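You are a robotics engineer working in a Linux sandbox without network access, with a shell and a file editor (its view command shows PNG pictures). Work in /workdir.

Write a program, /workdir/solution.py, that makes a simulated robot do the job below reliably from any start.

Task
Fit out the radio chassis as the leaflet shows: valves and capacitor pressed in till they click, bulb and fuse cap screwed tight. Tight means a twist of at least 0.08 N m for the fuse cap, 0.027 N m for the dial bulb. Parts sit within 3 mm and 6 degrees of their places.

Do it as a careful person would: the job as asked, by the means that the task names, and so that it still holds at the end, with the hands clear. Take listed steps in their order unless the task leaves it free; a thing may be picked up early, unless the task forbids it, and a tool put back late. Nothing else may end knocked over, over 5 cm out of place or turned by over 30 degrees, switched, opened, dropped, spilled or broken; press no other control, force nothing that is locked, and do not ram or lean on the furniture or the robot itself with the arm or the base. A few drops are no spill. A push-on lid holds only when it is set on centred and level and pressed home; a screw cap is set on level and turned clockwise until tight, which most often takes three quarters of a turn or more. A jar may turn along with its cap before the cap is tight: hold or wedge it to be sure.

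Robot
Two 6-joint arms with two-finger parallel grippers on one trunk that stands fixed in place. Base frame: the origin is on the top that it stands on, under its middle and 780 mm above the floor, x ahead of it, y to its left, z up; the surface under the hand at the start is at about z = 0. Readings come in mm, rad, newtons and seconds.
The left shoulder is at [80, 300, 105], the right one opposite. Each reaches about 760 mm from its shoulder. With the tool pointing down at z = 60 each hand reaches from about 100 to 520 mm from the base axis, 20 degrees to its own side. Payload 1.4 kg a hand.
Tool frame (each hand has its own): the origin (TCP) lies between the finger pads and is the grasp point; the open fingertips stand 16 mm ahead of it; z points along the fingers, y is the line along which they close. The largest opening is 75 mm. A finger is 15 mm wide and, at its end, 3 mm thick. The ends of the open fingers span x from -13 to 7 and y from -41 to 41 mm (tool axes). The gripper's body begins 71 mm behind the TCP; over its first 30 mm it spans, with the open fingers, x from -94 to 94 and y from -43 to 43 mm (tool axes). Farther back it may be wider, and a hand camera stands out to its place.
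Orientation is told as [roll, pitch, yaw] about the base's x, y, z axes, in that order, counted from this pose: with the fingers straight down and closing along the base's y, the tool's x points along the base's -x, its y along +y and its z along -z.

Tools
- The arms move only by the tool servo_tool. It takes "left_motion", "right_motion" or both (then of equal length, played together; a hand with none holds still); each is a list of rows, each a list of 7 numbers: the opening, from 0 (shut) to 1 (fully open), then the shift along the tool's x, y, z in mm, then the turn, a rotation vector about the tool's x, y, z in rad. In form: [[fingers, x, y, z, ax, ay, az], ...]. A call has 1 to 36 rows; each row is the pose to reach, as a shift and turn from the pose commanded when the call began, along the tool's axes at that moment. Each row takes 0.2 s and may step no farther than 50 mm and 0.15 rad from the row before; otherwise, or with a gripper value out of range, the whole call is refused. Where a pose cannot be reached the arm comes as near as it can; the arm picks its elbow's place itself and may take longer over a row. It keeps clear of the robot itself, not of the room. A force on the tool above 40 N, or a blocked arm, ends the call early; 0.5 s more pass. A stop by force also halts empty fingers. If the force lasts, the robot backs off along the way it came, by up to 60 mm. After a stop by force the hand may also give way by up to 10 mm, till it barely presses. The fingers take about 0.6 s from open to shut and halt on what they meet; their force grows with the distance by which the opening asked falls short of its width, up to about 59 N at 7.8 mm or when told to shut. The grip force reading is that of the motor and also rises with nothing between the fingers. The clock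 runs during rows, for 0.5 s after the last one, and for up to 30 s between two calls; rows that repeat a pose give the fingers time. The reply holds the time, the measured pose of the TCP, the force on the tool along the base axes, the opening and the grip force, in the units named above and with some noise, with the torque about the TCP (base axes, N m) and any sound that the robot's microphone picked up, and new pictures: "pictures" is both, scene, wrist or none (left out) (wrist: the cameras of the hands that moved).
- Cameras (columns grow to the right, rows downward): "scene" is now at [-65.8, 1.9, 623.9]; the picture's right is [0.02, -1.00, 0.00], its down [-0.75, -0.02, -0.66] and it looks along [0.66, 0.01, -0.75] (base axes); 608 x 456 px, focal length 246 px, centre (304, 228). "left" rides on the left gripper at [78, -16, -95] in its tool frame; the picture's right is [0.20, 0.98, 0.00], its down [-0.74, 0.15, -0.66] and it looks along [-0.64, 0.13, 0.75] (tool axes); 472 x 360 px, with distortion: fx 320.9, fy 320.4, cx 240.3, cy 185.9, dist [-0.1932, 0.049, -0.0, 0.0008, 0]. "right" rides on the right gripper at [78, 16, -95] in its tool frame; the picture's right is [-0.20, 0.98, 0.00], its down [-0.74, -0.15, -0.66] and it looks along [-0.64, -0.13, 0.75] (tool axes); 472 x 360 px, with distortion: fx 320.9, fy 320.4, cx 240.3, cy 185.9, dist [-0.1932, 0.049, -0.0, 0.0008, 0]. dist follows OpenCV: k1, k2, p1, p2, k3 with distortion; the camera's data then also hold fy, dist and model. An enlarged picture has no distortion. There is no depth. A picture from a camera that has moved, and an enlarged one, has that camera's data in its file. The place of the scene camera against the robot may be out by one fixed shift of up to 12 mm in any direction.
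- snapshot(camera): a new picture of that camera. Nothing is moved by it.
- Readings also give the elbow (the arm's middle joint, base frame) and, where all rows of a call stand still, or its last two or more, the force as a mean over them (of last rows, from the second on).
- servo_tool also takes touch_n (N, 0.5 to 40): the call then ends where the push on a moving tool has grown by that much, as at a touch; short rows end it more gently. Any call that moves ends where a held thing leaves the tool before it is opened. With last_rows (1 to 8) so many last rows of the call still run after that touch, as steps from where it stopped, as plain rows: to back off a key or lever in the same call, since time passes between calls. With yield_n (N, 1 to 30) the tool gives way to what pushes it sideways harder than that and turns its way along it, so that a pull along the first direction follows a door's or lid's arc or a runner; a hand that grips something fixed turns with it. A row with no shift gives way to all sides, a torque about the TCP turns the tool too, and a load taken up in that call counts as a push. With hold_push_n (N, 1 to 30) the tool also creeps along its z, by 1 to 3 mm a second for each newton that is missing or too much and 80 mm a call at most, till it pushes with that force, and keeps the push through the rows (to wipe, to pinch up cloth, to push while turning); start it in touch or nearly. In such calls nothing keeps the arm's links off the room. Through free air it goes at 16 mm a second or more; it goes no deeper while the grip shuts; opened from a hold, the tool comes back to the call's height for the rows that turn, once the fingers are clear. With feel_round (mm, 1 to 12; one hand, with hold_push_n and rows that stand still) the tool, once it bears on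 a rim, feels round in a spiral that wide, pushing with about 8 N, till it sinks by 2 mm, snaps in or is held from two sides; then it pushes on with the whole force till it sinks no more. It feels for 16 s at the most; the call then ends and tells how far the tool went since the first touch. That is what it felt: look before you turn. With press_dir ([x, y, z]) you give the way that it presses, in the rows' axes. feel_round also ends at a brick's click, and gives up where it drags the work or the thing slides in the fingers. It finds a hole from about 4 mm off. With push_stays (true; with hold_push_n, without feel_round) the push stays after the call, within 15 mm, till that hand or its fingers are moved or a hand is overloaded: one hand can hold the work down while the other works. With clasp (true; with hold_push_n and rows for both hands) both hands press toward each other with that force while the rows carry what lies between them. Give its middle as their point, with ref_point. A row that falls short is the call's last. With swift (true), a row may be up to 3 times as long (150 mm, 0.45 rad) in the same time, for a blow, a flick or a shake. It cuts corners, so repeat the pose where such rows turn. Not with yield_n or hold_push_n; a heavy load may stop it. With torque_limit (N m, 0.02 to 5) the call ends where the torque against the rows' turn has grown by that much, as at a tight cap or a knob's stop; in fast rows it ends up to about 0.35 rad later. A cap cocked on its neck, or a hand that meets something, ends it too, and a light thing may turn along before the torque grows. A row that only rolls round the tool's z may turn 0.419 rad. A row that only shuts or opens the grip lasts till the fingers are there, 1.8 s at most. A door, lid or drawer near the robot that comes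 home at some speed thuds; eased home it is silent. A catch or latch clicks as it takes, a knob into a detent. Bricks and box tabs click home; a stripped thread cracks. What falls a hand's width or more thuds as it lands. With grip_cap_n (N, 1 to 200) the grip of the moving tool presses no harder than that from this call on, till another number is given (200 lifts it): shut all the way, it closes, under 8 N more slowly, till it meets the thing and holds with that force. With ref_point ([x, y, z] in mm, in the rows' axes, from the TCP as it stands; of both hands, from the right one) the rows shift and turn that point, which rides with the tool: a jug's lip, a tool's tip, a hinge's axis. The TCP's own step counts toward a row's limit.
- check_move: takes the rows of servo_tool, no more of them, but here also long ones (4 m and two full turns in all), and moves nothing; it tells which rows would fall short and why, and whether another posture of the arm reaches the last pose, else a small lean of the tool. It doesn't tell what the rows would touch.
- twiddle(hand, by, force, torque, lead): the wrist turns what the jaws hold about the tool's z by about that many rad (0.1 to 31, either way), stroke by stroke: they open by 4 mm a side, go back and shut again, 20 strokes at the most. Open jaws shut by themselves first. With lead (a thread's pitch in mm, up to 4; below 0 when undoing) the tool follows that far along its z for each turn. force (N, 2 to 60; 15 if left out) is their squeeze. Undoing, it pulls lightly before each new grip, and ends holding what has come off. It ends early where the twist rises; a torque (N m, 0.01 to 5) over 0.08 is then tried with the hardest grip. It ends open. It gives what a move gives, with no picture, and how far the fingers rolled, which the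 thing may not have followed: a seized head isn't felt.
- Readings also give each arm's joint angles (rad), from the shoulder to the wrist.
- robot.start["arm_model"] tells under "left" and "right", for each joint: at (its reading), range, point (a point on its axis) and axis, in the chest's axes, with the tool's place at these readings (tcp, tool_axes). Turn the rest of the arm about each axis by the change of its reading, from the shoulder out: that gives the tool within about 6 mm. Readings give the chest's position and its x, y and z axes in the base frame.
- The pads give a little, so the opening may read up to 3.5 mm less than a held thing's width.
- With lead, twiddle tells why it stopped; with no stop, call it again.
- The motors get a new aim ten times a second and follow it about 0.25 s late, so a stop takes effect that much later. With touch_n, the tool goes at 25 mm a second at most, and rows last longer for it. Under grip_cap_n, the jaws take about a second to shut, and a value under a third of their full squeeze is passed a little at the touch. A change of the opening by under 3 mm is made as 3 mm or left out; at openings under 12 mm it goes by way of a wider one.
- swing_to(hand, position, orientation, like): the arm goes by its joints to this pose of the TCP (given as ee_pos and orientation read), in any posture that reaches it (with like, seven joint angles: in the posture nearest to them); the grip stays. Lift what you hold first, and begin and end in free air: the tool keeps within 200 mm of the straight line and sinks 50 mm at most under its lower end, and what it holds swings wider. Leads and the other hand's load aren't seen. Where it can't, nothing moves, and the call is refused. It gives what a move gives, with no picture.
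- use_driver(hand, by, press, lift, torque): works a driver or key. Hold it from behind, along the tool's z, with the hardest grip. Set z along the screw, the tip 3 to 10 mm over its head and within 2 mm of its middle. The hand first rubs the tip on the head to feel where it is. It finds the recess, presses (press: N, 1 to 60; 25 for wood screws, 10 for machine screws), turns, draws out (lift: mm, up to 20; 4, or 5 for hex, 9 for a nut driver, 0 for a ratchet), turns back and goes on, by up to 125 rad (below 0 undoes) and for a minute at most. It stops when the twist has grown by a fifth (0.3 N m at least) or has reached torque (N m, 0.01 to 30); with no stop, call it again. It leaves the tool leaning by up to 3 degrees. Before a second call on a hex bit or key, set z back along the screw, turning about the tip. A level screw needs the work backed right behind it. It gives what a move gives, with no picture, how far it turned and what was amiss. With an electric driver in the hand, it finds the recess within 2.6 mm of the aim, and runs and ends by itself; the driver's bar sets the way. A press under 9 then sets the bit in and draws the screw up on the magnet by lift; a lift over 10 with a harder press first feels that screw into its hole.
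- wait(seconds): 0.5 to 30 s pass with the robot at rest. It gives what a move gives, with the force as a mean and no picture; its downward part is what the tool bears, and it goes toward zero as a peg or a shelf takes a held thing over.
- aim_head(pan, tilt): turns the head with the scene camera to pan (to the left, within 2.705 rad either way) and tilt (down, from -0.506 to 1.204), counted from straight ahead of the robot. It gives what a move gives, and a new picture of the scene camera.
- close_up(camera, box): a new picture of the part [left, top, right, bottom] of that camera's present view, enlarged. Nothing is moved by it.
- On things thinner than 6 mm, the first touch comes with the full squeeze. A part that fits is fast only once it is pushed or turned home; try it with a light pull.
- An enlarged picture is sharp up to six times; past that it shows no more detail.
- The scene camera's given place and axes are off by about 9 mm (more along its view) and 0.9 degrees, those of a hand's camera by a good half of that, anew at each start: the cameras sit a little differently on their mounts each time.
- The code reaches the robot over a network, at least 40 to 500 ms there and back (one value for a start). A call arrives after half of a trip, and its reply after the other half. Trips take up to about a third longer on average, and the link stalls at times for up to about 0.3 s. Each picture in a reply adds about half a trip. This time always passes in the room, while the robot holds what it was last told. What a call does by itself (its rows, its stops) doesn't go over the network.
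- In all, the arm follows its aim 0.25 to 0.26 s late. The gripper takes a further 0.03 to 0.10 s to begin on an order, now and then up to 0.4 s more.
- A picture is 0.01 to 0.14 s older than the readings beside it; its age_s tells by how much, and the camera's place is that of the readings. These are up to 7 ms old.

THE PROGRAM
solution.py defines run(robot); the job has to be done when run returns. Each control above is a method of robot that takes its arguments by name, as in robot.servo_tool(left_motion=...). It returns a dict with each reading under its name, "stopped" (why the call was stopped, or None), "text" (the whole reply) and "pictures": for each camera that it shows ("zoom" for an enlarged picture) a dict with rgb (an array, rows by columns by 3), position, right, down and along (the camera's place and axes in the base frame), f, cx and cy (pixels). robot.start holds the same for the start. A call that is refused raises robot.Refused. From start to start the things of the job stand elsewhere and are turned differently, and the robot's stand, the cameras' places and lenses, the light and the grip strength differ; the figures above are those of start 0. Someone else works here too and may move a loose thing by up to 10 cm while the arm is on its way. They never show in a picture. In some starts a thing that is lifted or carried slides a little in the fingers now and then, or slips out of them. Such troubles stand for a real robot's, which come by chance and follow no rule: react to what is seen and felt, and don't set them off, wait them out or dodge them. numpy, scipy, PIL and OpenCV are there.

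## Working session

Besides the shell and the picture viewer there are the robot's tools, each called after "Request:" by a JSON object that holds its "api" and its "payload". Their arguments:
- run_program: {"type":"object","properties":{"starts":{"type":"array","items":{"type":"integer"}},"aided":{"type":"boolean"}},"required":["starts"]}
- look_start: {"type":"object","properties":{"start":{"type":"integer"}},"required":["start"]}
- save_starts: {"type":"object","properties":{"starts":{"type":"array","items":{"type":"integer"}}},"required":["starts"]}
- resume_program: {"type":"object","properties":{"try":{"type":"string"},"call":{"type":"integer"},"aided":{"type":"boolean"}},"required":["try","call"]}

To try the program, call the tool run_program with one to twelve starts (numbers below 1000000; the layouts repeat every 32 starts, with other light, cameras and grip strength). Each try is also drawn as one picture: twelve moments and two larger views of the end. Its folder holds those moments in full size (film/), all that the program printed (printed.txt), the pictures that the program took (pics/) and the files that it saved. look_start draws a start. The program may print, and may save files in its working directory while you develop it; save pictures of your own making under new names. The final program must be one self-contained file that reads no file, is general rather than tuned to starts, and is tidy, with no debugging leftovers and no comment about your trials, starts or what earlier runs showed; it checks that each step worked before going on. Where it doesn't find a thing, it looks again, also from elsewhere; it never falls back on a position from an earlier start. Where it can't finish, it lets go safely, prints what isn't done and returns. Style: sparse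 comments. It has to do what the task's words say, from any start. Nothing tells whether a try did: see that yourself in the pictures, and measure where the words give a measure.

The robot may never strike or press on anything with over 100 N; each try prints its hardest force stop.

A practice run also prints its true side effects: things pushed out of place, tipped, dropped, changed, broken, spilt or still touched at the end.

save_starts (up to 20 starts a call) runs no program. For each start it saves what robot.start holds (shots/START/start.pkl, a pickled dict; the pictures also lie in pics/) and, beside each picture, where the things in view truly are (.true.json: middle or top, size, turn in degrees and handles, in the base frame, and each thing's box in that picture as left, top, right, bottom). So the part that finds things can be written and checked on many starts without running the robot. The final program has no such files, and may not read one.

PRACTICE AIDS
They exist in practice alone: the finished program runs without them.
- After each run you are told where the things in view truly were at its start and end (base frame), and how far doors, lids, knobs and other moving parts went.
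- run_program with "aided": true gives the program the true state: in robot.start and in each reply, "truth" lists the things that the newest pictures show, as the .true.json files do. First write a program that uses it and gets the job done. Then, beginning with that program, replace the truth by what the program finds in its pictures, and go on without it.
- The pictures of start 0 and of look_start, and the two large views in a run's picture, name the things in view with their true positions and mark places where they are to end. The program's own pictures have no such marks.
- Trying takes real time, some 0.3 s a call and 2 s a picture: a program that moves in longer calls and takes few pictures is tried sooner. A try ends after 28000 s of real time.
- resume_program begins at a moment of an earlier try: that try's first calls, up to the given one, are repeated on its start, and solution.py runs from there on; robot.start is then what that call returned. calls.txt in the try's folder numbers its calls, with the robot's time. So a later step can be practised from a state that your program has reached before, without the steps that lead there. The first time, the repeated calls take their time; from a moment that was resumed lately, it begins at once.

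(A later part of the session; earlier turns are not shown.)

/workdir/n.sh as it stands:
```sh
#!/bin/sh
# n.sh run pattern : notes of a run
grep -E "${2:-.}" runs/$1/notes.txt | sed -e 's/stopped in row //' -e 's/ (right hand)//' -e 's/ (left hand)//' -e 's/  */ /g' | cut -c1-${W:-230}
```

```bash
cd /workdir && cat src/plan.py src/look.py
```

```text
# ---------------------------------------------------------------- planning

class Part:
    def __init__(self, kind, T):
        self.kind, self.T, self.socket, self.level = kind, T, None, 3
        self.origin, self.likeness = self.middle, None

    @property
    def middle(self):
        return (self.T @ self.kind.middle)[:3, 3]


def route(arm, goal, solids, held=None):
    """Joint angles to pass on the way to the goal."""
    solids = solids + FLOORS
    start, opening = arm.q, max(arm.opening, 0 if held else arm.grip * FULL)
    ends = arm.gaps(np.array([start, goal]), opening, solids, held, 16)
    tips = arm.tool_at(np.array([start, goal]))[:, :3, 3]
    weights, known = np.array([1, 1.5, 1, 0.5, 0.3, 0.2]), {}

    def free(a, b, slope):
        key = (a.tobytes(), b.tobytes(), slope)
        if key not in known:
            q = np.linspace(a, b, int(np.abs((b - a) * [1, 1, 1, 0.7, 0.5, 0.3]).max() / 0.025) + 2)
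            away = np.linalg.norm(arm.tool_at(q)[:, None, :3, 3] - tips, axis=-1)
            need = np.minimum(15, (np.minimum(ends, 4) - 1.5 + slope * away).min(1))
            known[key] = np.all(arm.gaps(q, opening, solids, held, 16) >= need)
        return known[key]

    def raised(q, up, back):
        return np.clip(q + [0, -up - 0.75 * back, back, 0, 0, 0], arm.lo + 0.1, arm.hi - 0.1) if up or back else q

    def length(path):
        return np.linalg.norm(np.diff(path, axis=0) * weights, axis=1).sum()

    lifts = [(0, 0), (0.08, 0), (0.18, 0), (0.3, 0), (0.45, 0), (0.15, 0.25), (0.35, 0.35), (0.6, 0.5), (0.1, -0.25), (0.2, -0.5)]
    for path in sorted(([start, raised(start, *a), raised(goal, *b), goal] for a in lifts for b in lifts), key=length):
        if all(free(path[k], path[k + 1], 0.15) for k in (0, 2, 1)):
            return path[1:]
    rng, trees = np.random.default_rng(0), [[[start]], [[goal]]]
    for k in range(600):
        aim = rng.normal((start, goal)[k % 2], 0.3 / weights ** 0.5) if k % 4 < 2 else rng.uniform(arm.lo, arm.hi)
        tree, other = trees[k % 2], trees[1 - k % 2]
        branch = min(tree, key=lambda b: length([b[-1], aim]))
        q = branch[-1] + (np.clip(aim, arm.lo + 0.1, arm.hi - 0.1) - branch[-1]) * rng.uniform(0.1, 0.6)
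        if free(branch[-1], q, 0.05):
            tree.append(branch + [q])
            back = min(other, key=lambda b: length([b[-1], q]))
            if free(q, back[-1], 0.05):
                return (tree[-1] + back[::-1])[::1 - 2 * (k % 2)][1:]
    raise Trouble('no way for the %s arm' % arm.hand)


def floor_at(x, y):
    on_board = (np.abs(x) < BOARD_BOX[1][0]) & (np.abs(y) < BOARD_BOX[1][1])
    return np.where((np.abs(x) < BODY[1][0]) & (np.abs(y) < BODY[1][1]), PLATE, np.where(on_board, BOARD, 0))


def resting(kind, x, y, yaw, tilt):
    """The part's pose with its middle over this spot, just touching the floor."""
    T = about(2, yaw) @ about(1, tilt) @ inv(kind.middle)
    return shift([x, y, floor_at(x, y) - apply(T, kind.block.points)[:, 2].min()]) @ T


def alike(kind, A, B, distance, angle):
    return np.linalg.norm(((A - B) @ kind.middle)[:3, 3]) < distance and angle_between(A[:3, 2], B[:3, 2]) < angle


def aligned(kind, T, like):
    """The pose T, turned about the part's axis to be as near as may be to the other."""
    R = T[:3, :3].T @ like[:3, :3]
    spin = np.arctan2(R[1, 0] - R[0, 1], R[0, 0] + R[1, 1])
    return T @ about(2, np.round(spin / (np.pi / 2)) * np.pi / 2 if kind.square else spin)


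def hold_of(height, tilt, depth):
    """The part's pose in the hand: gripped at this height, the tool tilted off its axis, so far toward the tips."""
    return shift([0, 0, depth]) @ about(1, np.pi + np.radians(tilt)) @ shift([0, 0, -height])


def pinched(kind, hold):
    """The hold once the fingers have centred the part between them."""
    height = apply(inv(hold), [0, 0, 6])[2]
    level = about(1, np.arctan2(hold[0, 2], hold[2, 2]))
    return aligned(kind, shift(apply(hold, height * UP) * [1, 0, 1]) @ level @ shift(-height * UP), hold)


def grip_width(kind, hold):
    return kind.width(apply(inv(hold), [0, 0, 6])[2])


def cost_of(arm, stations, solids):
    """For alternatives that each pass the stations (tool poses, opening), how awkward they are."""
    angles = [arm.joints_for(T) for T, _ in stations]
    room = np.min([arm.room(q) for q in angles], 0)
    cost = np.where(room > 0.04, 2 * np.maximum(0, 1 - room / 0.3) ** 2 + 0.25 * np.abs(angles[0][:, 4:]).sum(1), np.inf)
    gap = np.full(len(cost), 12.0)
    for q, (_, opening) in zip(angles, stations):
        ok = np.isfinite(cost) & (gap > 0)
        if ok.any():
            gap[ok] = np.minimum(gap[ok], arm.gaps(q[ok], opening, solids, floors=FLOORS))
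    return np.where(gap > 0, cost + 5 * (1 - gap / 12) ** 2, np.inf)


def reach_costs(arm, kind, places, holds, solids, rise=30, taking=True):
    """For each place of the part and each hold, the cost and the tool pose of the best way round to stand."""
    upright = abs(places[0][2, 2]) > 0.8
    spins = np.arange(0, 6.28, np.pi / (2 if kind.square else 12 if upright else 18))
    if kind.square and taking and not upright:
        spins = (spins[:, None] + [-0.3, -0.15, 0, 0.15, 0.3]).ravel()
    tools = np.array(places)[:, None, None] @ about(2, spins) @ inv(np.array(holds))[:, None]
    cost = np.full(tools.shape[:3], np.inf)
    widths = np.ceil([grip_width(kind, hold) for hold in holds])
    for width in set(widths):
        chosen = (tools[..., 2, 2] < -0.2) & (np.abs(tools[..., 2, 1]) < 0.6) & (widths == width)[:, None]
        T, free, back = tools[chosen], width + (10 if taking else 7), 50 if taking else 30
        if len(T):
            stations = [(T @ shift([0, 0, -share * back]), free) for share in (0, 0.5, 1)] + [(shift(rise * UP) @ T, width)]
            cost[chosen] = (12 if kind.square else 5) * np.abs(T[:, 2, 1]) + cost_of(arm, stations, solids)
    return cost.min(2), np.take_along_axis(tools, cost.argmin(2)[..., None, None, None], 2)[:, :, 0]


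class Move:
    """One carry: the arm takes the part with the tool at pick, and brings it within so many carries of its seat."""

    def __init__(self, cost, arm, hold, pick, level):
        self.cost, self.arm, self.hold, self.pick, self.level = cost, arm, hold, pick, level


class Plan:
    """The way of one part to its seat: laid anew, stood up and set in, as far as these are needed."""

    HOP = 2.5

    def __init__(self, arms, part, seat, solids):
        self.arms, self.part, self.kind, self.seat, self.solids = arms, part, part.kind, seat, solids
        self.stages = {}

    def holds(self, tilts, heights, depths):
        """Holds with their drawbacks."""
        chosen = [(h, t, d) for t in tilts for h in heights for d in depths]
        return (np.array([hold_of(*c) for c in chosen]),
                np.array([0.4 * list(heights).index(h) + 0.15 * (d - 6) + (0.04 * abs(t - 18) if abs(t) < 45 else 0) for h, t, d in chosen]))

    def spots(self, room, count):
        xy = [(x, y) for x in np.arange(-270, -139, 32) for y in np.arange(-330, 331, 33)]
        xy += [(x, s * y) for x in (-70, -25, 20, 65) for y in (225, 275, 325) for s in (1, -1)]
        P = np.array([[x, y, floor_at(x, y) + 10] for x, y in xy], np.float32)
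        gap = np.min([solid.distance(P) for solid in self.solids], 0)
        gap = np.minimum(gap, np.abs((np.abs(P[:, :2]) - BOARD_BOX[1][:2]).max(1)) + 18)
        cost = np.linalg.norm(P - self.part.origin, axis=1) / 200 + np.hypot(P[:, 0] + 170, P[:, 1]) / 100 - np.minimum(gap, 110) / 30
        chosen = []
        for k in np.argsort(cost):
            if gap[k] > room and len(chosen) < count and all(np.hypot(*np.subtract(xy[k], c)) > 40 for c in chosen):
                chosen.append(xy[k])
        return chosen

    def stage(self, level):
        """The poses that are so many carries from the seat, and what the rest of the way costs from each."""
        kind = self.kind
        if level == 0:
            return [self.seat], np.zeros(1)
        if level not in self.stages:
            if level == 1:
                spots = PLATE_SPOTS if kind.length < 40 else self.spots(40, 16)
                poses = [resting(kind, x, y, yaw, 0) for x, y in spots for yaw in ((0, 0.5, 1) if kind.square else (0,))]
                holds, drawbacks = self.holds([10, 20, 30, 40], kind.grips, [6])
            else:
                poses = [resting(kind, x, y, yaw, np.pi / 2) for x, y in self.spots(kind.length / 2 + 25, 6)
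                         for yaw in np.arange(0, 6.28, np.pi / 4)]
                holds, drawbacks = self.holds([-48, 55, 62, 70], kind.grips[:1], [9 if kind.radius > 10 else 13])
            poses = [T for T in poses if not alike(kind, T, self.part.T, 20, 0.4)]
            rest = np.full(len(poses), np.inf if self.seat is not None or level > 1 else 0)
            for arm in self.arms if poses and np.isinf(rest).all() else []:
                onward = self.puts(arm, holds, level - 1)[0].min(0, initial=np.inf) + drawbacks
                ok = np.isfinite(onward)
                if ok.any():
                    rest = np.minimum(rest, (reach_costs(arm, kind, poses, holds[ok], self.solids)[0] + onward[ok]).min(1) + self.HOP)
            keep = np.flatnonzero(np.isfinite(rest))
            self.stages[level] = [poses[k] for k in keep], rest[keep]
        return self.stages[level]

    def puts(self, arm, holds, level):
        """For each pose of that stage and each hold, the cost from there on and the tool's pose."""
        poses, rest = self.stage(level)
        if not poses:
            return np.zeros((0, len(holds))), None
        cost, tools = reach_costs(arm, self.kind, poses, holds, self.solids, 30 if level else self.kind.rise, False)
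        return cost + rest[:, None], tools

    def best_put(self, arm, hold, levels):
        """Where to take the part as it now sits in the hand: the stage, the part's pose and the tool's."""
        for level in levels:
            cost, tools = self.puts(arm, [hold], level)
            if np.isfinite(cost).any():
                return level, self.stage(level)[0][cost.argmin()], tools[cost.argmin(), 0]
        raise Trouble('no place to set the %s down' % self.kind.name)

    def first_move(self, enough):
        """The best first carry; one that leads farther from the seat than `enough` only if there is no other."""
        kind, best, T = self.kind, None, self.part.T
        tilts = np.r_[-125, -110, -100:-75:10, -70, -62, -55, -48, -40:45:10, 48, 55, 62, 70, 80:105:10, 110, 125]
        heights = kind.grips + ([kind.length / 2] if abs(T[2, 2]) < 0.8 and kind.width(kind.length / 2) > 2 * kind.radius - 0.5 else [])
        depths = [6] if abs(T[2, 2]) > 0.8 and kind.length > 40 else [6, 9, 11.5, 13]
        holds, drawbacks = self.holds(tilts, heights, depths)
        each = len(heights) * len(depths)
        picks = [[a[0] for a in reach_costs(arm, kind, [T], holds, self.solids)] for arm in self.arms]
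        for level, fitting in enumerate([(tilts >= 0) & (tilts <= 40), np.abs(tilts) <= 80, np.abs(tilts) > 45]):
            if (level == 0 and (self.seat is None or T[2, 2] < 0.8)) or (best and (best.cost < 5 + 3 * level or level > enough)):
                continue
            for arm, (taking, tools) in zip(self.arms, picks):
                taking = np.where(np.repeat(fitting, each), taking + drawbacks, np.inf)
                order = np.argsort(taking, kind='stable')
                order = [k for k in order if np.isfinite(taking[k])]
                if level:
                    order = [k for i, k in enumerate(order) if sum(j // each == k // each for j in order[:i]) < 3 - level]
                if order:
                    cost = self.puts(arm, holds[order], level)[0].min(0, initial=np.inf) + taking[order]
                    if cost.min() < (best.cost if best else np.inf):
                        k = order[cost.argmin()]
                        best = Move(cost.min(), arm, holds[k], tools[k], level)
        return best


# ---------------------------------------------------------------- fitting what is known to pictures

def visible(view, contour, T, bodies=()):
    """The contour without what the hands and these bodies hide."""
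    def rest(eye, step):
        P, tangent = contour(eye, step)
        keep = ~hidden(apply(T, P), view.T[:3, 3], list(view.covers) + list(bodies), 0.5)
        return P[keep], tangent[keep]
    return rest


def seek_chassis(view):
    """Tries places of the chassis all over the table, and sets the view's place by the best."""
    spots = np.array([[x, y, 0] for x in np.arange(320.0, 461, 5) for y in np.arange(-170.0, 171, 5)])
    P, tangent = chassis_edges(view.T[:3, 3] - spots.mean(0), 12)
    best = (-np.inf, np.eye(4))
    for turn in about(2, np.arange(-0.3, 0.31, 0.03)):
        uv, ahead = (view.project(apply(turn, points) + spots[:, None]) for points in (P, P + 0.1 * tangent))
        score = view.edge_support(uv, ahead - uv, 2).mean(1)
        if score.max() > best[0]:
            best = (score.max(), shift(spots[score.argmax()]) @ turn)
    view.T, view.covers = inv(best[1]) @ view.T, []


def turn_onto_chassis(view, span):
    """Turns the view to where the chassis' edges fit best."""
    P, tangent = chassis_edges(view.T[:3, 3], 6)
    P, tangent = apply(inv(view.T), P), tangent @ view.T[:3, :3]
    keep = view.shows(view.pixels(P), -30) & (P[:, 2] > 20)
    P, tangent = P[keep], tangent[keep]
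    angles, rolls = np.arange(-span, span + 1e-6, 0.013), round(span / 0.06)
    best = (-np.inf, np.eye(3))
    for roll in np.arange(-rolls, rolls + 1) * 0.035:
        for pitch in angles:
            turns = Rot.from_rotvec([[pitch, yaw, roll] for yaw in angles]).as_matrix()
            uv, ahead = view.pixels(P @ turns), view.pixels((P + 0.1 * tangent) @ turns)
            score = ((view.edge_support(uv, ahead - uv, 2) - 0.4) * view.shows(uv)).sum(1)
            if score.max() > best[0]:
                best = (score.max(), turns[score.argmax()])
    view.T = view.T @ pose(best[1], [0, 0, 0])


def locate(views, widths, spread, bodies=(), marks=chassis_edges):
    """Sets the place of views from one camera by the chassis in them."""
    T = views[0].T
    fit = Fit([(view, visible(view, marks, np.eye(4), bodies)) for view in views],
              lambda x: [inv(T @ shifted(x))] * len(views), lambda x: x / np.repeat(spread, 3), np.zeros(6), widths, 3.0)
    for view in views:
        view.T = T @ shifted(fit.x)
    return fit


def displaced(kind, T, x, frame):
    """The part's pose after shifts and turns about its middle, along the frame's axes."""
    middle = T @ kind.middle
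    poses = shift(middle[:3, 3] + x[..., :3] @ frame.T)
    poses[..., :3, :3] = rot(x[..., 3:] @ frame.T) @ middle[:3, :3]
    return poses @ inv(kind.middle)


def fit_part(kind, T, views, spread, widths, bodies=(), frame=np.eye(3)):
    """Fits the part near the pose T; spread holds the likely shifts and turns along the frame's axes."""
    backs, axis = np.array([inv(view.T) for view in views]), T[:3, 2] @ frame
    fit = Fit([(view, visible(view, kind.contour, T, bodies)) for view in views], lambda x: backs @ displaced(kind, T, x, frame),
              lambda x: np.r_[x / spread, 0 if kind.square else 1e3 * x[3:] @ axis], np.zeros(6), widths, 1.5)
    fit.T = displaced(kind, T, fit.x, frame)
    fit.evidence = fit.count * (fit.score - 0.5)
    return fit


def refind(kind, T, view, spread, stray, bodies=(), frame=np.eye(3)):
    """Like fit_part, but also tries whether the part has strayed farther."""
    P, tangent = visible(view, kind.contour, T, bodies)(apply(inv(T), view.T[:3, 3]), 2.0)
    x = np.random.default_rng(0).normal(size=(600, 6)) * stray * np.linspace(0.1, 1.2, 600)[:, None]
    poses = np.array([aligned(kind, S, T) if not kind.square else S for S in displaced(kind, T, x, frame)])
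    uv, ahead = view.project(apply(poses, P)), view.project(apply(poses, P + 0.1 * tangent))
    reach = max(2, 1.2 * view.f / np.linalg.norm((T @ kind.middle - view.T)[:3, 3]))
    support = (view.edge_support(uv, ahead - uv, reach) * view.shows(uv)).sum(1)
    near, *others = (fit_part(kind, S, [view], spread, [2, 1.5, 1, 0.5], bodies, frame) for S in [T, *poses[np.argsort(-support)[:3]]])
    far = max(others, key=lambda fit: fit.score)
    return far if far.score > near.score + 0.05 else near
```

```bash
cd /workdir && cat src/find.py src/bench.py src/dev.py
```

```text
# ---------------------------------------------------------------- finding the parts

AREA = ([-280, -520], [230, 520])


def grid(lo, hi, step):
    return np.stack(np.meshgrid(*(np.arange(a, b + 1e-6, step) for a, b in zip(lo, hi)), indexing='ij'), -1).reshape(-1, len(lo))


def board_hue(views):
    """The board's colour in these views of one camera; all other colours are told against it."""
    P = grid([-110, -370, BOARD], [110, 370, BOARD], 8)
    found = []
    for view in views:
        uv = view.project(P)
        seen = view.shows(uv) & ~hidden(P, view.T[:3, 3], view.covers + FURNITURE, 3)
        found.append(view.lookup(view.hues(), uv[seen]))
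    return np.median(np.vstack(found), 0)


def prepare(view, hue):
    """Sorts the pixels by colour, and notes how far the view reaches at each."""
    hues = view.hues() - hue.astype(np.float32)
    warmth, redness = hues[..., 1], hues[..., 2]
    maps = [np.min([np.minimum(hues[..., k] - lo, hi - hues[..., k]) / soft for k, ((lo, hi), soft) in
                    enumerate(zip(ranges, (0.3, 0.08, 0.08)))], 0) for ranges in COLOURS.values()]
    view.colours = np.stack([(255 * np.clip(m + 0.5, 0, 1)).astype(np.uint8) for m in maps], -1)
    view.bare = (warmth > -0.09) & (warmth < 0.55) & (np.abs(redness + 0.15 * warmth) < 0.11) & (hues[..., 0] > -1.0)
    rays = view.rays(grid([0.5, 0.5], [view.h, view.w], 2)[:, ::-1]) * view.f / 0.55
    share = np.ones(len(rays))
    for block, T in FURNITURE:
        share = np.minimum(share, block.entry(apply(inv(T), view.T[:3, 3]), rays @ T[:3, :3], 2))
    view.depth = cv2.resize((share * view.f / 0.55).reshape(-1, (view.w + 1) // 2).astype(np.int16), (view.w, view.h),
                            interpolation=cv2.INTER_NEAREST)
    for block, T in view.covers:
        blank(view, block, T, 5)
    return view


def prepared(views):
    hue = board_hue(views)
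    return [prepare(view, hue) for view in views]


def blank(view, block, T, border):
    """Takes what the body covers out of the view."""
    P = apply(inv(view.T) @ T, block.points)
    if P[:, 2].max() > 20:
        outline = [cv2.convexHull(np.round(view.pixels(np.maximum(P, [-np.inf, -np.inf, 5]))).astype(np.int32))]
        cv2.fillPoly(view.depth, outline, 0)
        cv2.polylines(view.depth, outline, True, 0, 2 * border)


class Stencil:
    """A few points of a kind's contour for each side from which it may be seen, to try many poses at once."""

    POINTS, SPOTS = 56, 10
    made = {}

    def __init__(self, kind):
        self.kind, found = kind, []
        for rise in np.radians(np.arange(-85, 90, 10)):
            for turn in np.radians(np.arange(-37.5, 45, 15) if kind.square else [0]):
                eye = apply(kind.middle @ about(2, turn) @ about(1, -rise), [400, 0, 0])
                P, tangent = kind.contour(eye, 1.0)
                order = np.cumsum(np.linalg.norm(np.cross(tangent, unit(eye - P)), axis=1))
                chosen = np.searchsorted(order, (np.arange(self.POINTS) + 0.5) / self.POINTS * order[-1])
                found.append([P[chosen], tangent[chosen]])
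        self.contours = np.array(found, np.float32)
        self.heights = (np.arange(self.SPOTS) + 0.5) / self.SPOTS * kind.length
        self.radii = np.interp(self.heights, *np.array(kind.outline).T)

    @classmethod
    def of(cls, kind):
        if kind not in cls.made:
            cls.made[kind] = cls(kind)
        return cls.made[kind]

    def tally(self, poses, view, edges):
        """For each pose, the sums of colour matches, of their weights, of edge matches and of theirs."""
        kind, T = self.kind, (inv(view.T) @ poses).astype(np.float32)
        eye = unit(np.einsum('kij,ki->kj', T[:, :3, :3], -apply(T, kind.middle[:3, 3])))
        rise, bearing = np.arcsin(eye[:, 2]), np.arctan2(eye[:, 1], eye[:, 0])
        across = unit(np.cross(T[:, :3, 3], T[:, :3, 2]))[:, None] * (-1) ** np.arange(self.SPOTS)[:, None]
        axis = T[:, None, :3, 3] + self.heights[:, None] * T[:, None, :3, 2]
        met = self.heights + self.radii * np.tan(rise)[:, None]
        colour = kind.colours[np.searchsorted(kind.borders, met)]
        row, column, weight = self.places(view, axis + 0.4 * self.radii[:, None] * across, kind.radius)
        if 'metal' == list(COLOURS)[kind.colours[-1]]:
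            # upright sides mirror the table
            weight = weight * np.where((poses[:, 2:3, 2] > 0.7) & (met < kind.length), 0.05, 1)
        inside = view.colours[row, column, colour]
        row, column, clear = self.places(view, axis + (kind.radius * (1 + 0.3 * kind.square) + 4) * across, kind.radius)
        sums = [((inside - 0.7 * clear * view.colours[row, column, colour]) * weight).mean(1) / 255, weight.mean(1)]
        if not edges:
            return sums + [0 * rise, 0 * rise]
        index, turn = np.clip(np.degrees(rise) / 10 + 9, 0, 17).astype(int), bearing
        if kind.square:
            turn = np.round(bearing / (np.pi / 2)) * np.pi / 2
            index = 6 * index + np.clip(np.degrees(bearing - turn) / 15 + 3, 0, 5).astype(int)
        P, tangent = np.moveaxis(self.contours[index] @ np.swapaxes(T[:, :3, :3] @ about(2, turn)[:, :3, :3].astype(np.float32), 1, 2)[:, None], 1, 0)
        P = P + T[:, None, :3, 3]
        d = tangent[..., :2] * P[..., 2:] - P[..., :2] * tangent[..., 2:]
        k = np.round(np.arctan2(d[..., 0], -d[..., 1]) * 12 / np.pi).astype(int) % 12
        row, column, weight = self.places(view, P, 4)
        return sums + [(view.oriented(2)[row, column, k] * weight).mean(1) / 255, weight.mean(1)]

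    @staticmethod
    def places(view, P, slack):
        uv = view.pixels(P)
        row, column = (np.clip(uv[..., k] + 0.5, 0, size - 1).astype(int) for k, size in ((1, view.h), (0, view.w)))
        return row, column, (view.shows(uv) & (P[..., 2] > 30) & (P[..., 2] < view.depth[row, column] + slack)).astype(np.float32)

    def match(self, poses, views, edges=True):
        """How well the colours and the edges agree with each pose, in 0..1, and how many views' worth show it."""
        sums, middles = np.zeros((4, len(poses))), apply(poses, self.kind.middle[:3, 3])
        for view in views:
            P = apply(inv(view.T), middles)
            near = np.flatnonzero(view.shows(view.pixels(P), -20) & (P[:, 2] > 30) & (P[:, 2] < view.f / 0.5))
            for chunk in np.array_split(near, len(near) // 2000 + 1) if len(near) else []:
                sums[:, chunk] += self.tally(poses[chunk], view, edges)
        return (sums[0] + 0.03) / (sums[1] + 0.15), (sums[2] + 0.06) / (sums[3] + 0.3), sums[3 if edges else 1]

    def score(self, poses, views):
        colour, edge, _ = self.match(poses, views)
        return 0.35 * colour + 0.65 * edge

    def climb(self, T, views):
        """The best pose round about, and its score."""
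        rng, spread = np.random.default_rng(0), leeway(self.kind, T)
        for scale in (1, 0.6, 0.35, 0.2):
            poses = displaced(self.kind, T, np.vstack([np.zeros(6), rng.normal(size=(120, 6)) * spread * scale]), np.eye(3))
            score = self.score(poses, views)
            T = poses[score.argmax()]
        return T, score.max()


def flipped(kind, T):
    return T @ kind.middle @ about(0, np.pi) @ inv(kind.middle)


def leeway(kind, T):
    """How a resting part may differ from a rough pose."""
    if abs(T[2, 2]) > 0.8:
        return np.array([3, 3, 0.8, 0.005, 0.005, 0.2])
    ends = apply(T, [[x, y, z] for x in (-12, 12) for y in (-12, 12) for z in (-5, kind.length + 5)])
    floors = floor_at(ends[:, 0], ends[:, 1])
    return np.array([3, 3, 1, 0.03, 0.03, 0.12] if floors.min() == floors.max() < PLATE else [3, 3, 4, 0.15, 0.15, 0.12])


def candidates(kind, views, solids, count):
    """The likeliest resting poses of a part of this kind."""
    stencil, xy = Stencil.of(kind), grid(*AREA, 4.0)
    spots = np.c_[xy, floor_at(*xy.T)]
    found = []
    for tilt, turns in [(0, np.arange(0, 1.57, 0.26) if kind.square else [0]), (np.pi / 2, np.arange(0, 6.28, np.pi / 15))]:
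        height = kind.radius if tilt else kind.length / 2
        shapes = shift(height * UP) @ about(2, np.array(turns, float)) @ about(1, tilt) @ inv(kind.middle)
        probes = [shift(spots) @ shape for shape in shapes[::8]]
        seeds = spots[np.max([stencil.match(poses, views, False)[0] for poses in probes], 0) > 0.35]
        seeds = seeds[np.min([solid.distance((seeds + height * UP).astype(np.float32)) for solid in solids], 0) > kind.radius - 7]
        if not len(seeds):
            continue
        scores = np.array([stencil.score(shift(seeds) @ shape, views) for shape in shapes])
        for _ in range(count):
            turn, k = np.unravel_index(scores.argmax(), scores.shape)
            if scores[turn, k] > 0.35:
                T = shift(seeds[k]) @ shapes[turn]
                found += [stencil.climb(way, views) for way in ([T, flipped(kind, T)] if tilt else [T])]
            scores[:, np.linalg.norm(seeds - seeds[k], axis=1) < 15] = 0
    return sorted(found, key=lambda f: -f[1])


def appraise(kind, T, views, bodies):
    """Fits a rough pose to the views that show it; gives the pose and how far above the usual it scores."""
    stencil = Stencil.of(kind)
    views = [view for view in views if stencil.match(T[None], [view])[2][0] > 0.4]
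    if not views:
        return T, -1.0
    T = fit_part(kind, T, views, leeway(kind, T), [2, 1, 0.6], bodies).T
    fits = [fit_part(kind, T, [view], np.r_[1, 1, 0.5, [0.01] * 3], [1, 0.6], bodies) for view in views]
    fine = np.average([fit.score for fit in fits], weights=[fit.count + 1 for fit in fits])
    return T, (fine + stencil.score(T[None], views)[0]) / 2 - kind.usual


def search(views, known):
    """Finds the whole kit in the views, first where the known parts were."""
    wanted, parts, bodies, solids = list(KIT), [], FURNITURE + COLLARS[-2:], list(BULK)

    def accept(part):
        parts.append(part)
        wanted.remove(part.kind)
        bodies.append((part.kind.block, part.T))
        solids.append(part.kind.solid(part.T))
        for view in views:
            blank(view, *bodies[-1], 1)

    def fits_in(kind, T):
        balls = kind.balls()
        return kind in wanted and clearance([(apply(T, balls[:, :3])[None], balls[:, 3])], solids, 0)[0] > -7.5

    def sift(pool, least):
        pool = [(kind, *appraise(kind, T, views, bodies)) for kind, T in pool]
        while pool := [entry for entry in pool if entry[2] > -0.2 and fits_in(*entry[:2])]:
            kind, T, merit = max(pool, key=lambda entry: entry[2] + entry[0].radius * entry[0].length / 20000)
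            if merit < least:
                break
            accept(Part(kind, T))
            parts[-1].merit = merit  # DEV
            pool = [(k, *appraise(k, P, views, bodies)) if np.linalg.norm((P - T)[:3, 3]) < 130 and fits_in(k, P) else (k, P, m)
                    for k, P, m in pool]

    for part in known:
        if floor_at(*part.T[:2, 3]) == PLATE:
            accept(part)
    sift([(part.kind, part.T) for part in known if part not in parts], -0.08)
    for _ in range(2):
        pool = []
        for kind in [kind for kind in KINDS if kind in wanted]:
            found = [f for f in candidates(kind, views, solids, 4 + 2 * wanted.count(kind)) if fits_in(kind, f[0])]
            pool += [(kind, T) for T, score in found[:3 + 3 * wanted.count(kind)] if score > kind.usual - 0.15]
        sift(pool, -0.13)
    return parts


class Clutter:
    """Whatever else stands on the table: the room that no view shows bare table through."""

    LO, HI, STEP = np.array([-250, -700, 2.5]), np.array([290, 650, 163]), 5.0

    def __init__(self, views, feet):
        shape = ((self.HI - self.LO) // self.STEP + 1).astype(int)
        free, foreign = np.zeros((2, *shape), np.uint8)
        xy = grid(self.LO[:2], self.HI[:2], self.STEP)
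        bare = [cv2.morphologyEx(view.bare.astype(np.uint8), cv2.MORPH_OPEN, np.ones((3, 3))) > 0 for view in views]

        def votes(view, mask, z):
            P = apply(inv(view.T), np.c_[xy, np.full(len(xy), z)])
            row, column, seen = Stencil.places(view, P, 0)
            return (mask[row, column] & (seen > 0)).reshape(shape[:2])

        _, labels, stats, _ = cv2.connectedComponentsWithStats((sum(votes(v, b, 0) for v, b in zip(views, bare)) > 1).astype(np.uint8))
        top = np.zeros(shape[:2], np.uint8)
        cv2.fillPoly(top, [cv2.convexHull(cv2.findNonZero((labels == 1 + stats[1:, 4].argmax()).astype(np.uint8)))], 1)
        for view, mask in zip(views, bare):
            ends = view.on_plane(grid([0, 0], [view.h - 1, view.w - 1], 1)[:, ::-1], 0).reshape(view.h, view.w, 3)
            cells = np.clip((ends[..., :2] - self.LO[:2]) / self.STEP + 0.5, 0, shape[:2] - 1).astype(int)
            strange = ~mask & (top[cells[..., 0], cells[..., 1]] > 0) & (view.depth >= view.depth.max())
            for k in range(shape[2]):
                free[..., k] += votes(view, mask, self.LO[2] + k * self.STEP)
                foreign[..., k] += votes(view, strange, self.LO[2] + k * self.STEP)
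        taken = (foreign > 1) & (foreign > 4 * free)
        # what is low on the board is shadow
        taken[..., :6] = np.where((floor_at(*xy.T) > 0).reshape(shape[0], -1, 1), taken[..., 2:7].all(2, keepdims=True), taken[..., :6])
        taken &= (np.linalg.norm(xy[:, None] - feet, axis=2).min(1) > 120).reshape(shape[0], -1, 1)
        taken = ndimage.binary_opening(np.logical_and.accumulate(taken, 2), np.ones((2, 2, 1)))
        self.heights = taken.sum(2) * self.STEP
        self.field = (ndimage.distance_transform_edt(~taken, self.STEP) - self.STEP / 2).astype(np.float32)
        self.give = 0.0

    def distance(self, P):
        inside = np.clip(P, self.LO, self.HI - 1)
        near = ndimage.map_coordinates(self.field, np.moveaxis((inside - self.LO) / self.STEP, -1, 0), order=1, mode='nearest')
        return near + np.linalg.norm(P - inside, axis=-1) + self.give


# ---------------------------------------------------------------- the robot at its table

# x, y, z, azimuth, lean and roll of the left tool for looks at the chassis
SIGHTING_POSES = [(-70, 90, 210, -0.6, 0.4, 0), (-100, 30, 180, 0, 0.3, 0), (-40, 120, 180, -1.2, 0.3, 0),
                  (-220, 110, 170, -0.4, 0.05, 0), (-210, -60, 170, -0.3, 0.3, 0.8), (-60, 260, 190, -1.4, 0.3, 0),
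                  (-40, 90, 185, -0.6, 0.3, 0.9), (-60, 40, 180, -0.6, 0.35, -0.9), (-60, 30, 170, -0.6, 0.65, 0)]
# spots of the table's left half, each with the side from which the hand's camera looks at it
SURVEY = [(-160, 70, 0, 120), (-160, 250, -60, -100), (-150, 430, 0, -100), (-20, 440, -40, 120), (-10, 260, -40, 140),
          (110, 260, -60, 120), (120, 420, -150, -130), (110, 460, -100, 90)]


class Bench:
    """The arms and cameras, and what is known of the things on the table."""

    def __init__(self, robot):
        self.robot = robot
        self.arms = [Arm(robot, 'left'), Arm(robot, 'right')]
        self.parts, self.clutter = [], []
        self.stand = self.eye = self.head = None
        self.surveys = 0

    def solids(self, *skip):
        neck = Solid(self.stand @ shift([0, 0, 300]), [55, 300])
        return FIXTURES + self.clutter + [neck] + [p.kind.solid(p.T) for p in self.parts if p not in skip]

    def bodies(self, *skip):
        return [(p.kind.block, p.T) for p in self.parts if p not in skip]

    def cover(self, part):
        return FURNITURE + self.bodies(part) + (COLLARS if part.kind not in (CAP, CAN) else [])

    def loose(self):
        return [part for part in self.parts if not part.socket]

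    def scene(self, points):
        pic = self.head
        box = box_round(apply(inv(self.eye), points), pic['f'], (pic['cx'], pic['cy']), pic['rgb'].shape[1::-1])
        view = View(self.robot.close_up(camera='scene', box=box)['pictures']['zoom'])
        view.T = self.eye
        view.covers = [cover for arm in self.arms for cover in hand_covers(arm.T, arm.opening)]
        return view

    def go(self, arm, T):
        other = self.arms[arm.side > 0]
        arm.nudge = np.eye(4)
        path = route(arm, arm.joints_for(T), self.solids(arm.load) + other.solids(), arm.load and (arm.load.kind, arm.hold))
        arm.follow(path)

    def park(self, *arms):
        for arm in arms or self.arms:
            if np.linalg.norm(arm.T[:3, 3] - arm.rest[:3, 3]) > 40:
                self.go(arm, arm.rest)

    def set_up(self):
        for arm in self.arms:
            arm.follow(arm.joints_for(np.array([pose(heading(0, 0.4), [380, arm.side * 300, 220]), arm.rest])))
        self.find_chassis()
        for arm in self.arms:
            arm.stand = self.stand
        for arm in self.arms:
            self.calibrate(arm)
            self.park(arm)

    def find_chassis(self):
        for pan, tilt in [(0.0, 0.9), (0.0, 0.8), (0.2, 0.9), (-0.2, 0.9)]:
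            self.head = self.robot.aim_head(pan=pan, tilt=tilt)['pictures']['scene']
            given = self.eye = camera_pose(self.head)
            view = self.scene(corners([260, -340, 0], [520, 340, 100]))
            seek_chassis(view)
            if locate([view], [5, 4, 3, 2, 1], (15, 0.05)).score > 0.5:
                self.eye = view.T
                self.sight_head((15, 0.05))
                self.stand = shift(self.eye[:3, 3]) @ about(2, twist_of(self.eye @ inv(given))[5]) @ shift(-given[:3, 3])
                self.stand[2, 3] = 0
                return
        raise Trouble('the chassis was not found')

    def sight_head(self, spread):
        views = [self.scene(corners([-80, y - 85, 54], [80, y + 85, 64])) for y in (-85, 85)]
        locate(views, [2, 1, 0.5, 0.5], spread, self.bodies())
        self.eye = views[0].T

    def calibrate(self, arm):
        views, s = [], arm.side
        for x, y, z, azimuth, lean, roll in SIGHTING_POSES:
            q = arm.joints_for(pose(heading(s * azimuth, lean, s * roll), [x, s * y + 0.3 * self.stand[1, 3], z]))
            if arm.room(q) < 0.03:
                continue
            arm.follow([q])
            view = arm.look()
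            if len(views) < 5:
                turn_onto_chassis(view, 0.05 if views else 0.2)
                view.covers = hand_covers(view.T @ inv(arm.lens), arm.opening)
            fit = locate([view], [5, 4, 3, 2, 1.5, 1, 0.6], (15, 0.05))
            self.note('sight', arm.hand, round(fit.score, 2), fit.count, twist_of(inv(view.tool @ arm.lens) @ view.T)[:3])
            if fit.score > 0.5:
                arm.add_sighting(view, fit.information)
                views.append(view)
        if len(views) < 3:
            raise Trouble('the %s hand could not see the chassis' % arm.hand)
        lens, views = arm.lens, views[-3:] + [arm.look((60, 90, 420, 340))]
        fit = Fit([(view, finger_edges(arm.opening)) for view in views], lambda x: [inv(lens @ shifted(x))] * len(views),
                  lambda x: x / np.repeat([3, 0.008], 3), np.zeros(6), [2, 1.5, 1, 0.6, 0.4])
        arm.finger_sighting = (inv(lens @ shifted(fit.x)), whitener(fit.information, 0.15, 0.001))
        arm.calibrate()

    def vantage(self, arm, spot, offset):
        """The tool's pose that has the spot in plain view, from as near as may be to that offset."""
        steps = np.array([[x, y, z] for x in (-120, -60, 0, 60) for y in (-60, 0, 60) for z in (-50, 0, 50)])
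        sight = turn_to([0, -0.27, 1], UP) @ inv(arm.lens)
        tools = np.vstack([shift(spot + way) @ turn_to(UP, -way) @ about(2, np.arange(24) * np.pi / 12) @ sight for way in offset + steps])
        cost = cost_of(arm, [(tools, FULL)], self.solids() + [box_solid([-900, -900, 0], [900, 900, 135])])
        cost += np.repeat(np.linalg.norm(steps, axis=1) / 30, 24) + 0.4 * np.abs(arm.joints_for(tools) - arm.q).sum(1)
        return tools[cost.argmin()] if np.isfinite(cost.min()) else None

    def overview(self):
        self.park()
        views = [self.scene(corners([-250, 0, 0], [200, side * 480, 60])) for side in (1, -1)]
        locate(views, [3, 2, 1], (4, 0.006), self.bodies(), landmarks)
        return prepared(views)

    def hand_views(self, arm):
        """Views of the arm's half of the table, from other sides each time."""
        views, arm.grip = [], 1.0
        for x, y, dx, dy in SURVEY:
            offset = apply(about(2, 0.7 * (self.surveys % 3 - 3 * (self.surveys % 3 > 1))), [dx, arm.side * dy, 300])
            tool = self.vantage(arm, np.array([x, arm.side * y, 20.0]), offset)
            if tool is not None:
                self.go(arm, tool)
                views.append(arm.look())
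                locate(views[-1:], [3, 2, 1], (2, 0.005), self.bodies(), landmarks)
        self.park(arm)
        return prepared(views)

    def survey(self):
        """Finds the loose parts and whatever else stands on the table."""
        views = self.overview() + self.hand_views(self.arms[0]) + self.hand_views(self.arms[1])
        self.surveys += 1
        self.parts = search(views, self.parts)
        self.clutter = [Clutter(views, np.array([arm.foot[:2, 3] for arm in self.arms]))]
        self.note('survey', len(self.parts), '; '.join('%s %.2f %s %s' % (p.kind.name, getattr(p, 'merit', 9), p.middle.round(), p.T[:3, 2].round(1)) for p in self.loose()), keep=dict(parts=[(p.kind.name, p.T, p.socket) for p in self.parts], heights=self.clutter[0].heights))

    def check_table(self):
        """Surveys anew if a loose part no longer looks as it did."""
        views = self.overview()
        for view in views:
            for part in self.parts:
                if part.socket:
                    blank(view, part.kind.block, part.T, 1)
        for part in self.loose():
            stencil, before = Stencil.of(part.kind), part.likeness
            part.likeness = stencil.score(part.T[None], views)[0] if stencil.match(part.T[None], views)[2][0] > 0.5 else None
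            if before and part.likeness and part.likeness < before - 0.15:
                self.note('changed', part.kind.name, before, part.likeness)
                self.parts.remove(part)
                self.survey()
                return self.check_table()


import resource as _rs, pickle as _pk, time as _tm, os as _os, traceback as _tb
class Spy:
    """development only: logs every call"""
    def __init__(self, robot):
        self._r = robot; self.Refused = robot.Refused; self.start = robot.start
        self.log = [('start', {}, self._slim(robot.start), '')]; self.note = ''; self.extra = []
    def _slim(self, r):
        d = {k: v for k, v in r.items() if k != 'pictures'}
        d['pictures'] = {c: {k: v for k, v in p.items() if k != 'rgb'} for c, p in (r.get('pictures') or {}).items()}
        return d
    def __getattr__(self, name):
        f = getattr(self._r, name)
        def g(**kw):
            r = f(**kw)
            self.log.append((name, kw, self._slim(r), self.note))
            return r
        return g
    def save(self):
        _pk.dump(self.log, open('log.pkl', 'wb')); _pk.dump(self.extra, open('extra.pkl', 'wb'))
TRUE_NAMES = {'dial bulb': BULB, 'fuse cartridge': FUSE, 'blue capacitor': CAPACITOR, **{k.name: k for k in KINDS}}
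def _note(self, *words, arm=None, draw=None, keep=None):
    np.set_printoptions(precision=2, suppress=True, linewidth=250)
    n = len(self.robot.log) - 1; text = ' '.join(str(round(w, 2) if isinstance(w, float) else w) for w in words)
    if arm: text += ' | F %s M %s o %.1f g %.0f %s %s' % (arm.reading('contact_force'), arm.reading('torque'), arm.opening, arm.reading('gripper_force'), (arm.reply['stopped'] or '').split('; the commanded')[0][:120], ' '.join(l for l in arm.reply['text'].splitlines() if l.startswith('heard')))
    open('notes.txt', 'a').write('%d %s\n' % (n, text))
    if keep is not None: self.robot.extra.append((n, words[0], keep))
    if draw:
        v, kind, T = draw; im = np.clip(v.rgb, 0, 255).astype(np.uint8).copy(); P, _ = kind.contour(apply(inv(T), v.T[:3, 3]), 2)
        self.robot.extra.append((n, words[0], dict(view=v.T, kind=kind.name, T=T, tool=getattr(v, 'tool', None), parts=[(p.kind.name, p.T) for p in self.parts])))
        for u in v.project(apply(T, P)): cv2.circle(im, tuple(np.round(u).astype(int).tolist()), 0, (0, 255, 0), -1)
        cv2.imwrite('d%04d_%s.jpg' % (n, words[0].replace(' ', '_')), im[..., ::-1])
Bench.note = _note
def _true(self, seat):
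    """truth of the part at this seat, from the newest reply that lists it (aided runs only)"""
    for l in self.robot.log[::-1][:2]:
        t = l[2].get('truth')
        if t:
            if not hasattr(self, '_cy'): self._cy = [o['centre'][1] for o in self.robot.start['truth'] if o['name'] == 'radio chassis'][0]
            if not l[2].get('pictures'): continue
            c = seat.T[:3, 3] + [390.3, self._cy, seat.kind.length / 2]
            return 'true ' + ' '.join('%s %s %s' % ((np.array(o['centre']) - c).round(1), o['yaw'], o.get('tilt')) for o in t if TRUE_NAMES.get(o['name']) is seat.kind and np.hypot(*(o['centre'] - c)[:2]) < 30)
    return ''
Bench.true = _true
_advance = Job.advance
def _limited(self, seat):
    seat.n = getattr(seat, 'n', 0) + 1; seat.n0 = getattr(seat, 'n0', len(self.robot.log))
    if len(self.robot.log) - seat.n0 > int(open('/workdir/tmp/calls').read()): raise _Enough()
    return _advance(self, seat)
class _Enough(Exception): pass
Job.advance = _limited
def run(robot):
    robot = Spy(robot); job = Job(robot); t0 = _tm.time()
    try:
        job.set_up(); job.survey()
        start = _os.getcwd().split('start')[-1]; plan = dict(l.split(':') for l in open('/workdir/tmp/steps').read().split())
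        for kind, name in [STEPS[int(k)] for k in plan[start].split(',')] if start in plan else STEPS:
            try: job.fit_out(kind, name); job.note('DONE', kind.name, name, 't %.0f real %.0f cpu %.0f' % (max(a.reply['time_s'] for a in job.arms), _tm.time() - t0, _tm.process_time()), 'MB', _rs.getrusage(0).ru_maxrss // 1024)
            except (Trouble, robot.Refused, _Enough) as e:
                job.note('FAILED', kind.name, name, e); print('FAILED', kind.name, name, e); job.free_hands()
            robot.save()
            if _tm.time() - t0 > float(open('/workdir/tmp/limit').read()): break
        job.park()
    except Exception: open('notes.txt', 'a').write(_tb.format_exc()); print(_tb.format_exc()[-600:])
    finally: robot.save()
```

```bash
cd /workdir && for s in 35 36 38; do echo == $s; W=220 ./n.sh 015_start$s '^[0-9]+ (move|confirm|hold|TROUBLE|FAILED|at|down|DONE|missed)'; ls runs/015_start$s/*.jpg | tr '\n' ' '; done
```

```text
== 35
84 move small valve left level 2 cost 10.4 tilt 100 for left
86 confirm small valve 0.65 302 flip -80.72 moved [-1.59 -0.54 1.12] 0.72
88 at [0.35 0.58 0.89] | F [-1.8, -1.3, 2.2] M [0.0, 0.07, 0.0] o 31.6 g 0 
91 hold 0.61 267 slid [-0.18 -0.35 -0.39] 0.37 | F [0.2, -1.2, -2.4] M [-0.04, -0.02, 0.03] o 19.9 g 53 
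93 hold 0.63 266 slid [ 0.02 0.01 -0.03] 0.04 | F [-2.3, 3.6, -1.5] M [-0.05, 0.04, 0.02] o 19.9 g 54 
96 down [ 1.7 -0.96 2.99] [ 0.71 -0.71 -0. ] | F [0.8, -0.3, 3.9] M [0.07, 0.09, 0.0] o 19.9 g 53 
98 move small valve right level 1 cost 4.6 tilt -48 for left
102 confirm small valve 0.48 269 flip -1.39 moved [1.2 0.49 1.11] 4.46
102 TROUBLE the small valve is not where it was
143 move small valve right level 1 cost 4.7 tilt -48 for left
146 confirm small valve 0.54 323 flip -31.24 moved [-0.49 0.93 2.91] 1.38
148 at [1.28 0.36 0.38] | F [1.3, -1.0, 1.3] M [0.0, 0.05, 0.06] o 32.1 g 0 
151 hold 0.41 203 slid [-0.17 0.06 -0.63] 1.15 | F [-0.2, 0.4, -2.7] M [0.0, -0.01, 0.02] o 19.9 g 53 
151 TROUBLE the small valve cannot be made out in the fingers
155 hold 0.41 203 slid [-0.23 -0.09 -0.68] 1.31 | F [2.8, 3.9, -0.6] M [0.01, -0.01, 0.01] o 19.9 g 53 
155 FAILED small valve left the small valve cannot be made out in the fingers
158 hold 0.42 203 slid [-0.3 -0.04 -0.67] 1.36 | F [0.4, -0.5, 1.6] M [-0.04, 0.02, 0.01] o 19.9 g 53 
runs/015_start35/d0086_confirm.jpg runs/015_start35/d0091_hold.jpg runs/015_start35/d0093_hold.jpg runs/015_start35/d0102_confirm.jpg runs/015_start35/d0146_confirm.jpg runs/015_start35/d0151_hold.jpg runs/015_start35/d0155_hold.jpg runs/015_start35/d0158_hold.jpg == 36
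87 move large valve left level 1 cost 6.6 tilt -55 for large valve
89 confirm large valve 0.43 52 flip 4.18 moved [0.14 1.89 0.63] 7.96
89 move large valve left level 2 cost 9.4 tilt 90 for large valve
91 confirm large valve 0.31 440 flip 18.39 moved [ 0.68 -0.92 -3.73] 6.86
91 TROUBLE the large valve is not where it was
131 move large valve left level 1 cost 6.8 tilt -55 for large valve
133 confirm large valve 0.58 39 flip -11.03 moved [-4.71 0.37 -0.9 ] 2.38
135 at [-0.24 0.24 1.5 ] | F [-4.0, 1.8, 2.2] M [0.06, 0.0, 0.03] o 50.0 g 0 
138 hold 0.37 273 slid [-1.05 -1.11 -0.08] 1.39 | F [-0.2, 0.3, -2.7] M [0.0, -0.05, -0.02] o 37.5 g 52 
138 TROUBLE the large valve cannot be made out in the fingers
142 hold 0.37 443 slid [-3.62 -1.71 2.62] 2.94 | F [-4.2, 4.1, -0.5] M [0.05, -0.03, 0.04] o 37.5 g 52 
142 FAILED large valve large valve the large valve cannot be made out in the fingers
145 hold 0.36 445 slid [-3.48 -1.69 2.46] 2.91 | F [-2.1, 3.4, 0.6] M [-0.01, 0.06, -0.01] o 37.5 g 52 
runs/015_start36/d0089_confirm.jpg runs/015_start36/d0091_confirm.jpg runs/015_start36/d0133_confirm.jpg runs/015_start36/d0138_hold.jpg runs/015_start36/d0142_hold.jpg runs/015_start36/d0145_hold.jpg == 38
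89 move small valve left level 2 cost 9.7 tilt 90 for right
91 confirm small valve 0.59 288 flip -82.35 moved [-0.59 -0.21 2.07] 2.7
93 at [ 0.16 -0.99 -0.2 ] | F [0.2, 0.5, 1.0] M [-0.04, 0.03, -0.04] o 32.2 g 0 
96 hold 0.64 267 slid [ 1.51 0. -0.64] 0.5 | F [0.2, 1.1, -3.0] M [-0.01, -0.04, 0.04] o 20.0 g 56 
99 hold 0.65 269 slid [ 0.12 -0.18 -0.19] 0.14 | F [-2.4, 3.6, 0.7] M [-0.05, 0.03, 0.01] o 19.9 g 55 
102 down [ 0.18 -0.03 2.62] [ 0.71 -0.7 -0. ] | F [-0.7, -1.4, 5.3] M [0.13, 0.03, 0.06] o 19.9 g 56 
104 move small valve right level 1 cost 4.7 tilt -48 for right
108 confirm small valve 0.02 320 flip 11.7 moved [-0.37 -0.45 0.17] 0.67
108 TROUBLE the small valve is not where it was
150 move small valve right level 2 cost 9.4 tilt -90 for right
153 confirm small valve 0.64 322 flip -87.57 moved [-0.3 -1.44 1.59] 0.58
155 at [ 0. 0.29 -0.39] | F [1.1, 5.6, 3.9] M [-0.03, 0.05, -0.02] o 32.2 g 0 
158 hold 0.48 245 slid [ 0.45 0.23 -0.64] 0.55 | F [-0.5, -0.4, -2.9] M [-0.02, -0.09, -0.03] o 20.0 g 56 
160 hold 0.48 246 slid [ 0.07 -0.05 -0.02] 0.13 | F [1.2, 6.0, -0.2] M [-0.02, 0.09, 0.05] o 19.9 g 56 
163 down [0.63 0.12 3.4 ] [ 0.7 -0.71 -0. ] | F [-0.7, 2.0, 3.6] M [-0.09, 0.01, -0.02] o 19.9 g 56 
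165 move small valve right level 1 cost 4.4 tilt -48 for right
167 confirm small valve 0.45 298 flip -6.42 moved [-0.77 0.54 1.47] 5.12
167 TROUBLE the small valve is not where it was
207 move small valve right level 1 cost 4.7 tilt -48 for right
210 confirm small valve 0.57 320 flip -29.76 moved [-1.78 -0.3 2.31] 0.34
212 at [-0.26 -0.54 -0.4 ] | F [0.7, 0.6, 2.2] M [-0.03, 0.01, 0.07] o 32.2 g 0 
215 hold 0.37 186 slid [ 0.59 -0.46 -0.17] 0.35 | F [-0.2, -1.6, -3.4] M [0.05, -0.01, 0.0] o 19.9 g 56 
215 TROUBLE the small valve cannot be made out in the fingers
219 hold 0.43 185 slid [ 0.13 -0.03 -0.06] 0.28 | F [0.7, 0.6, -0.8] M [0.06, -0.05, 0.01] o 19.8 g 56 
219 FAILED small valve right the small valve cannot be made out in the fingers
222 hold 0.43 185 slid [ 0.24 -0.09 -0.13] 0.19 | F [-1.5, 0.1, 2.3] M [0.01, 0.05, -0.04] o 19.8 g 56 
runs/015_start38/d0091_confirm.jpg runs/015_start38/d0096_hold.jpg runs/015_start38/d0099_hold.jpg runs/015_start38/d0108_confirm.jpg runs/015_start38/d0153_confirm.jpg runs/015_start38/d0158_hold.jpg runs/015_start38/d0160_hold.jpg runs/015_start38/d0167_confirm.jpg runs/015_start38/d0210_confirm.jpg runs/015_start38/d0215_hold.jpg runs/015_start38/d0219_hold.jpg runs/015_start38/d0222_hold.jpg 
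```

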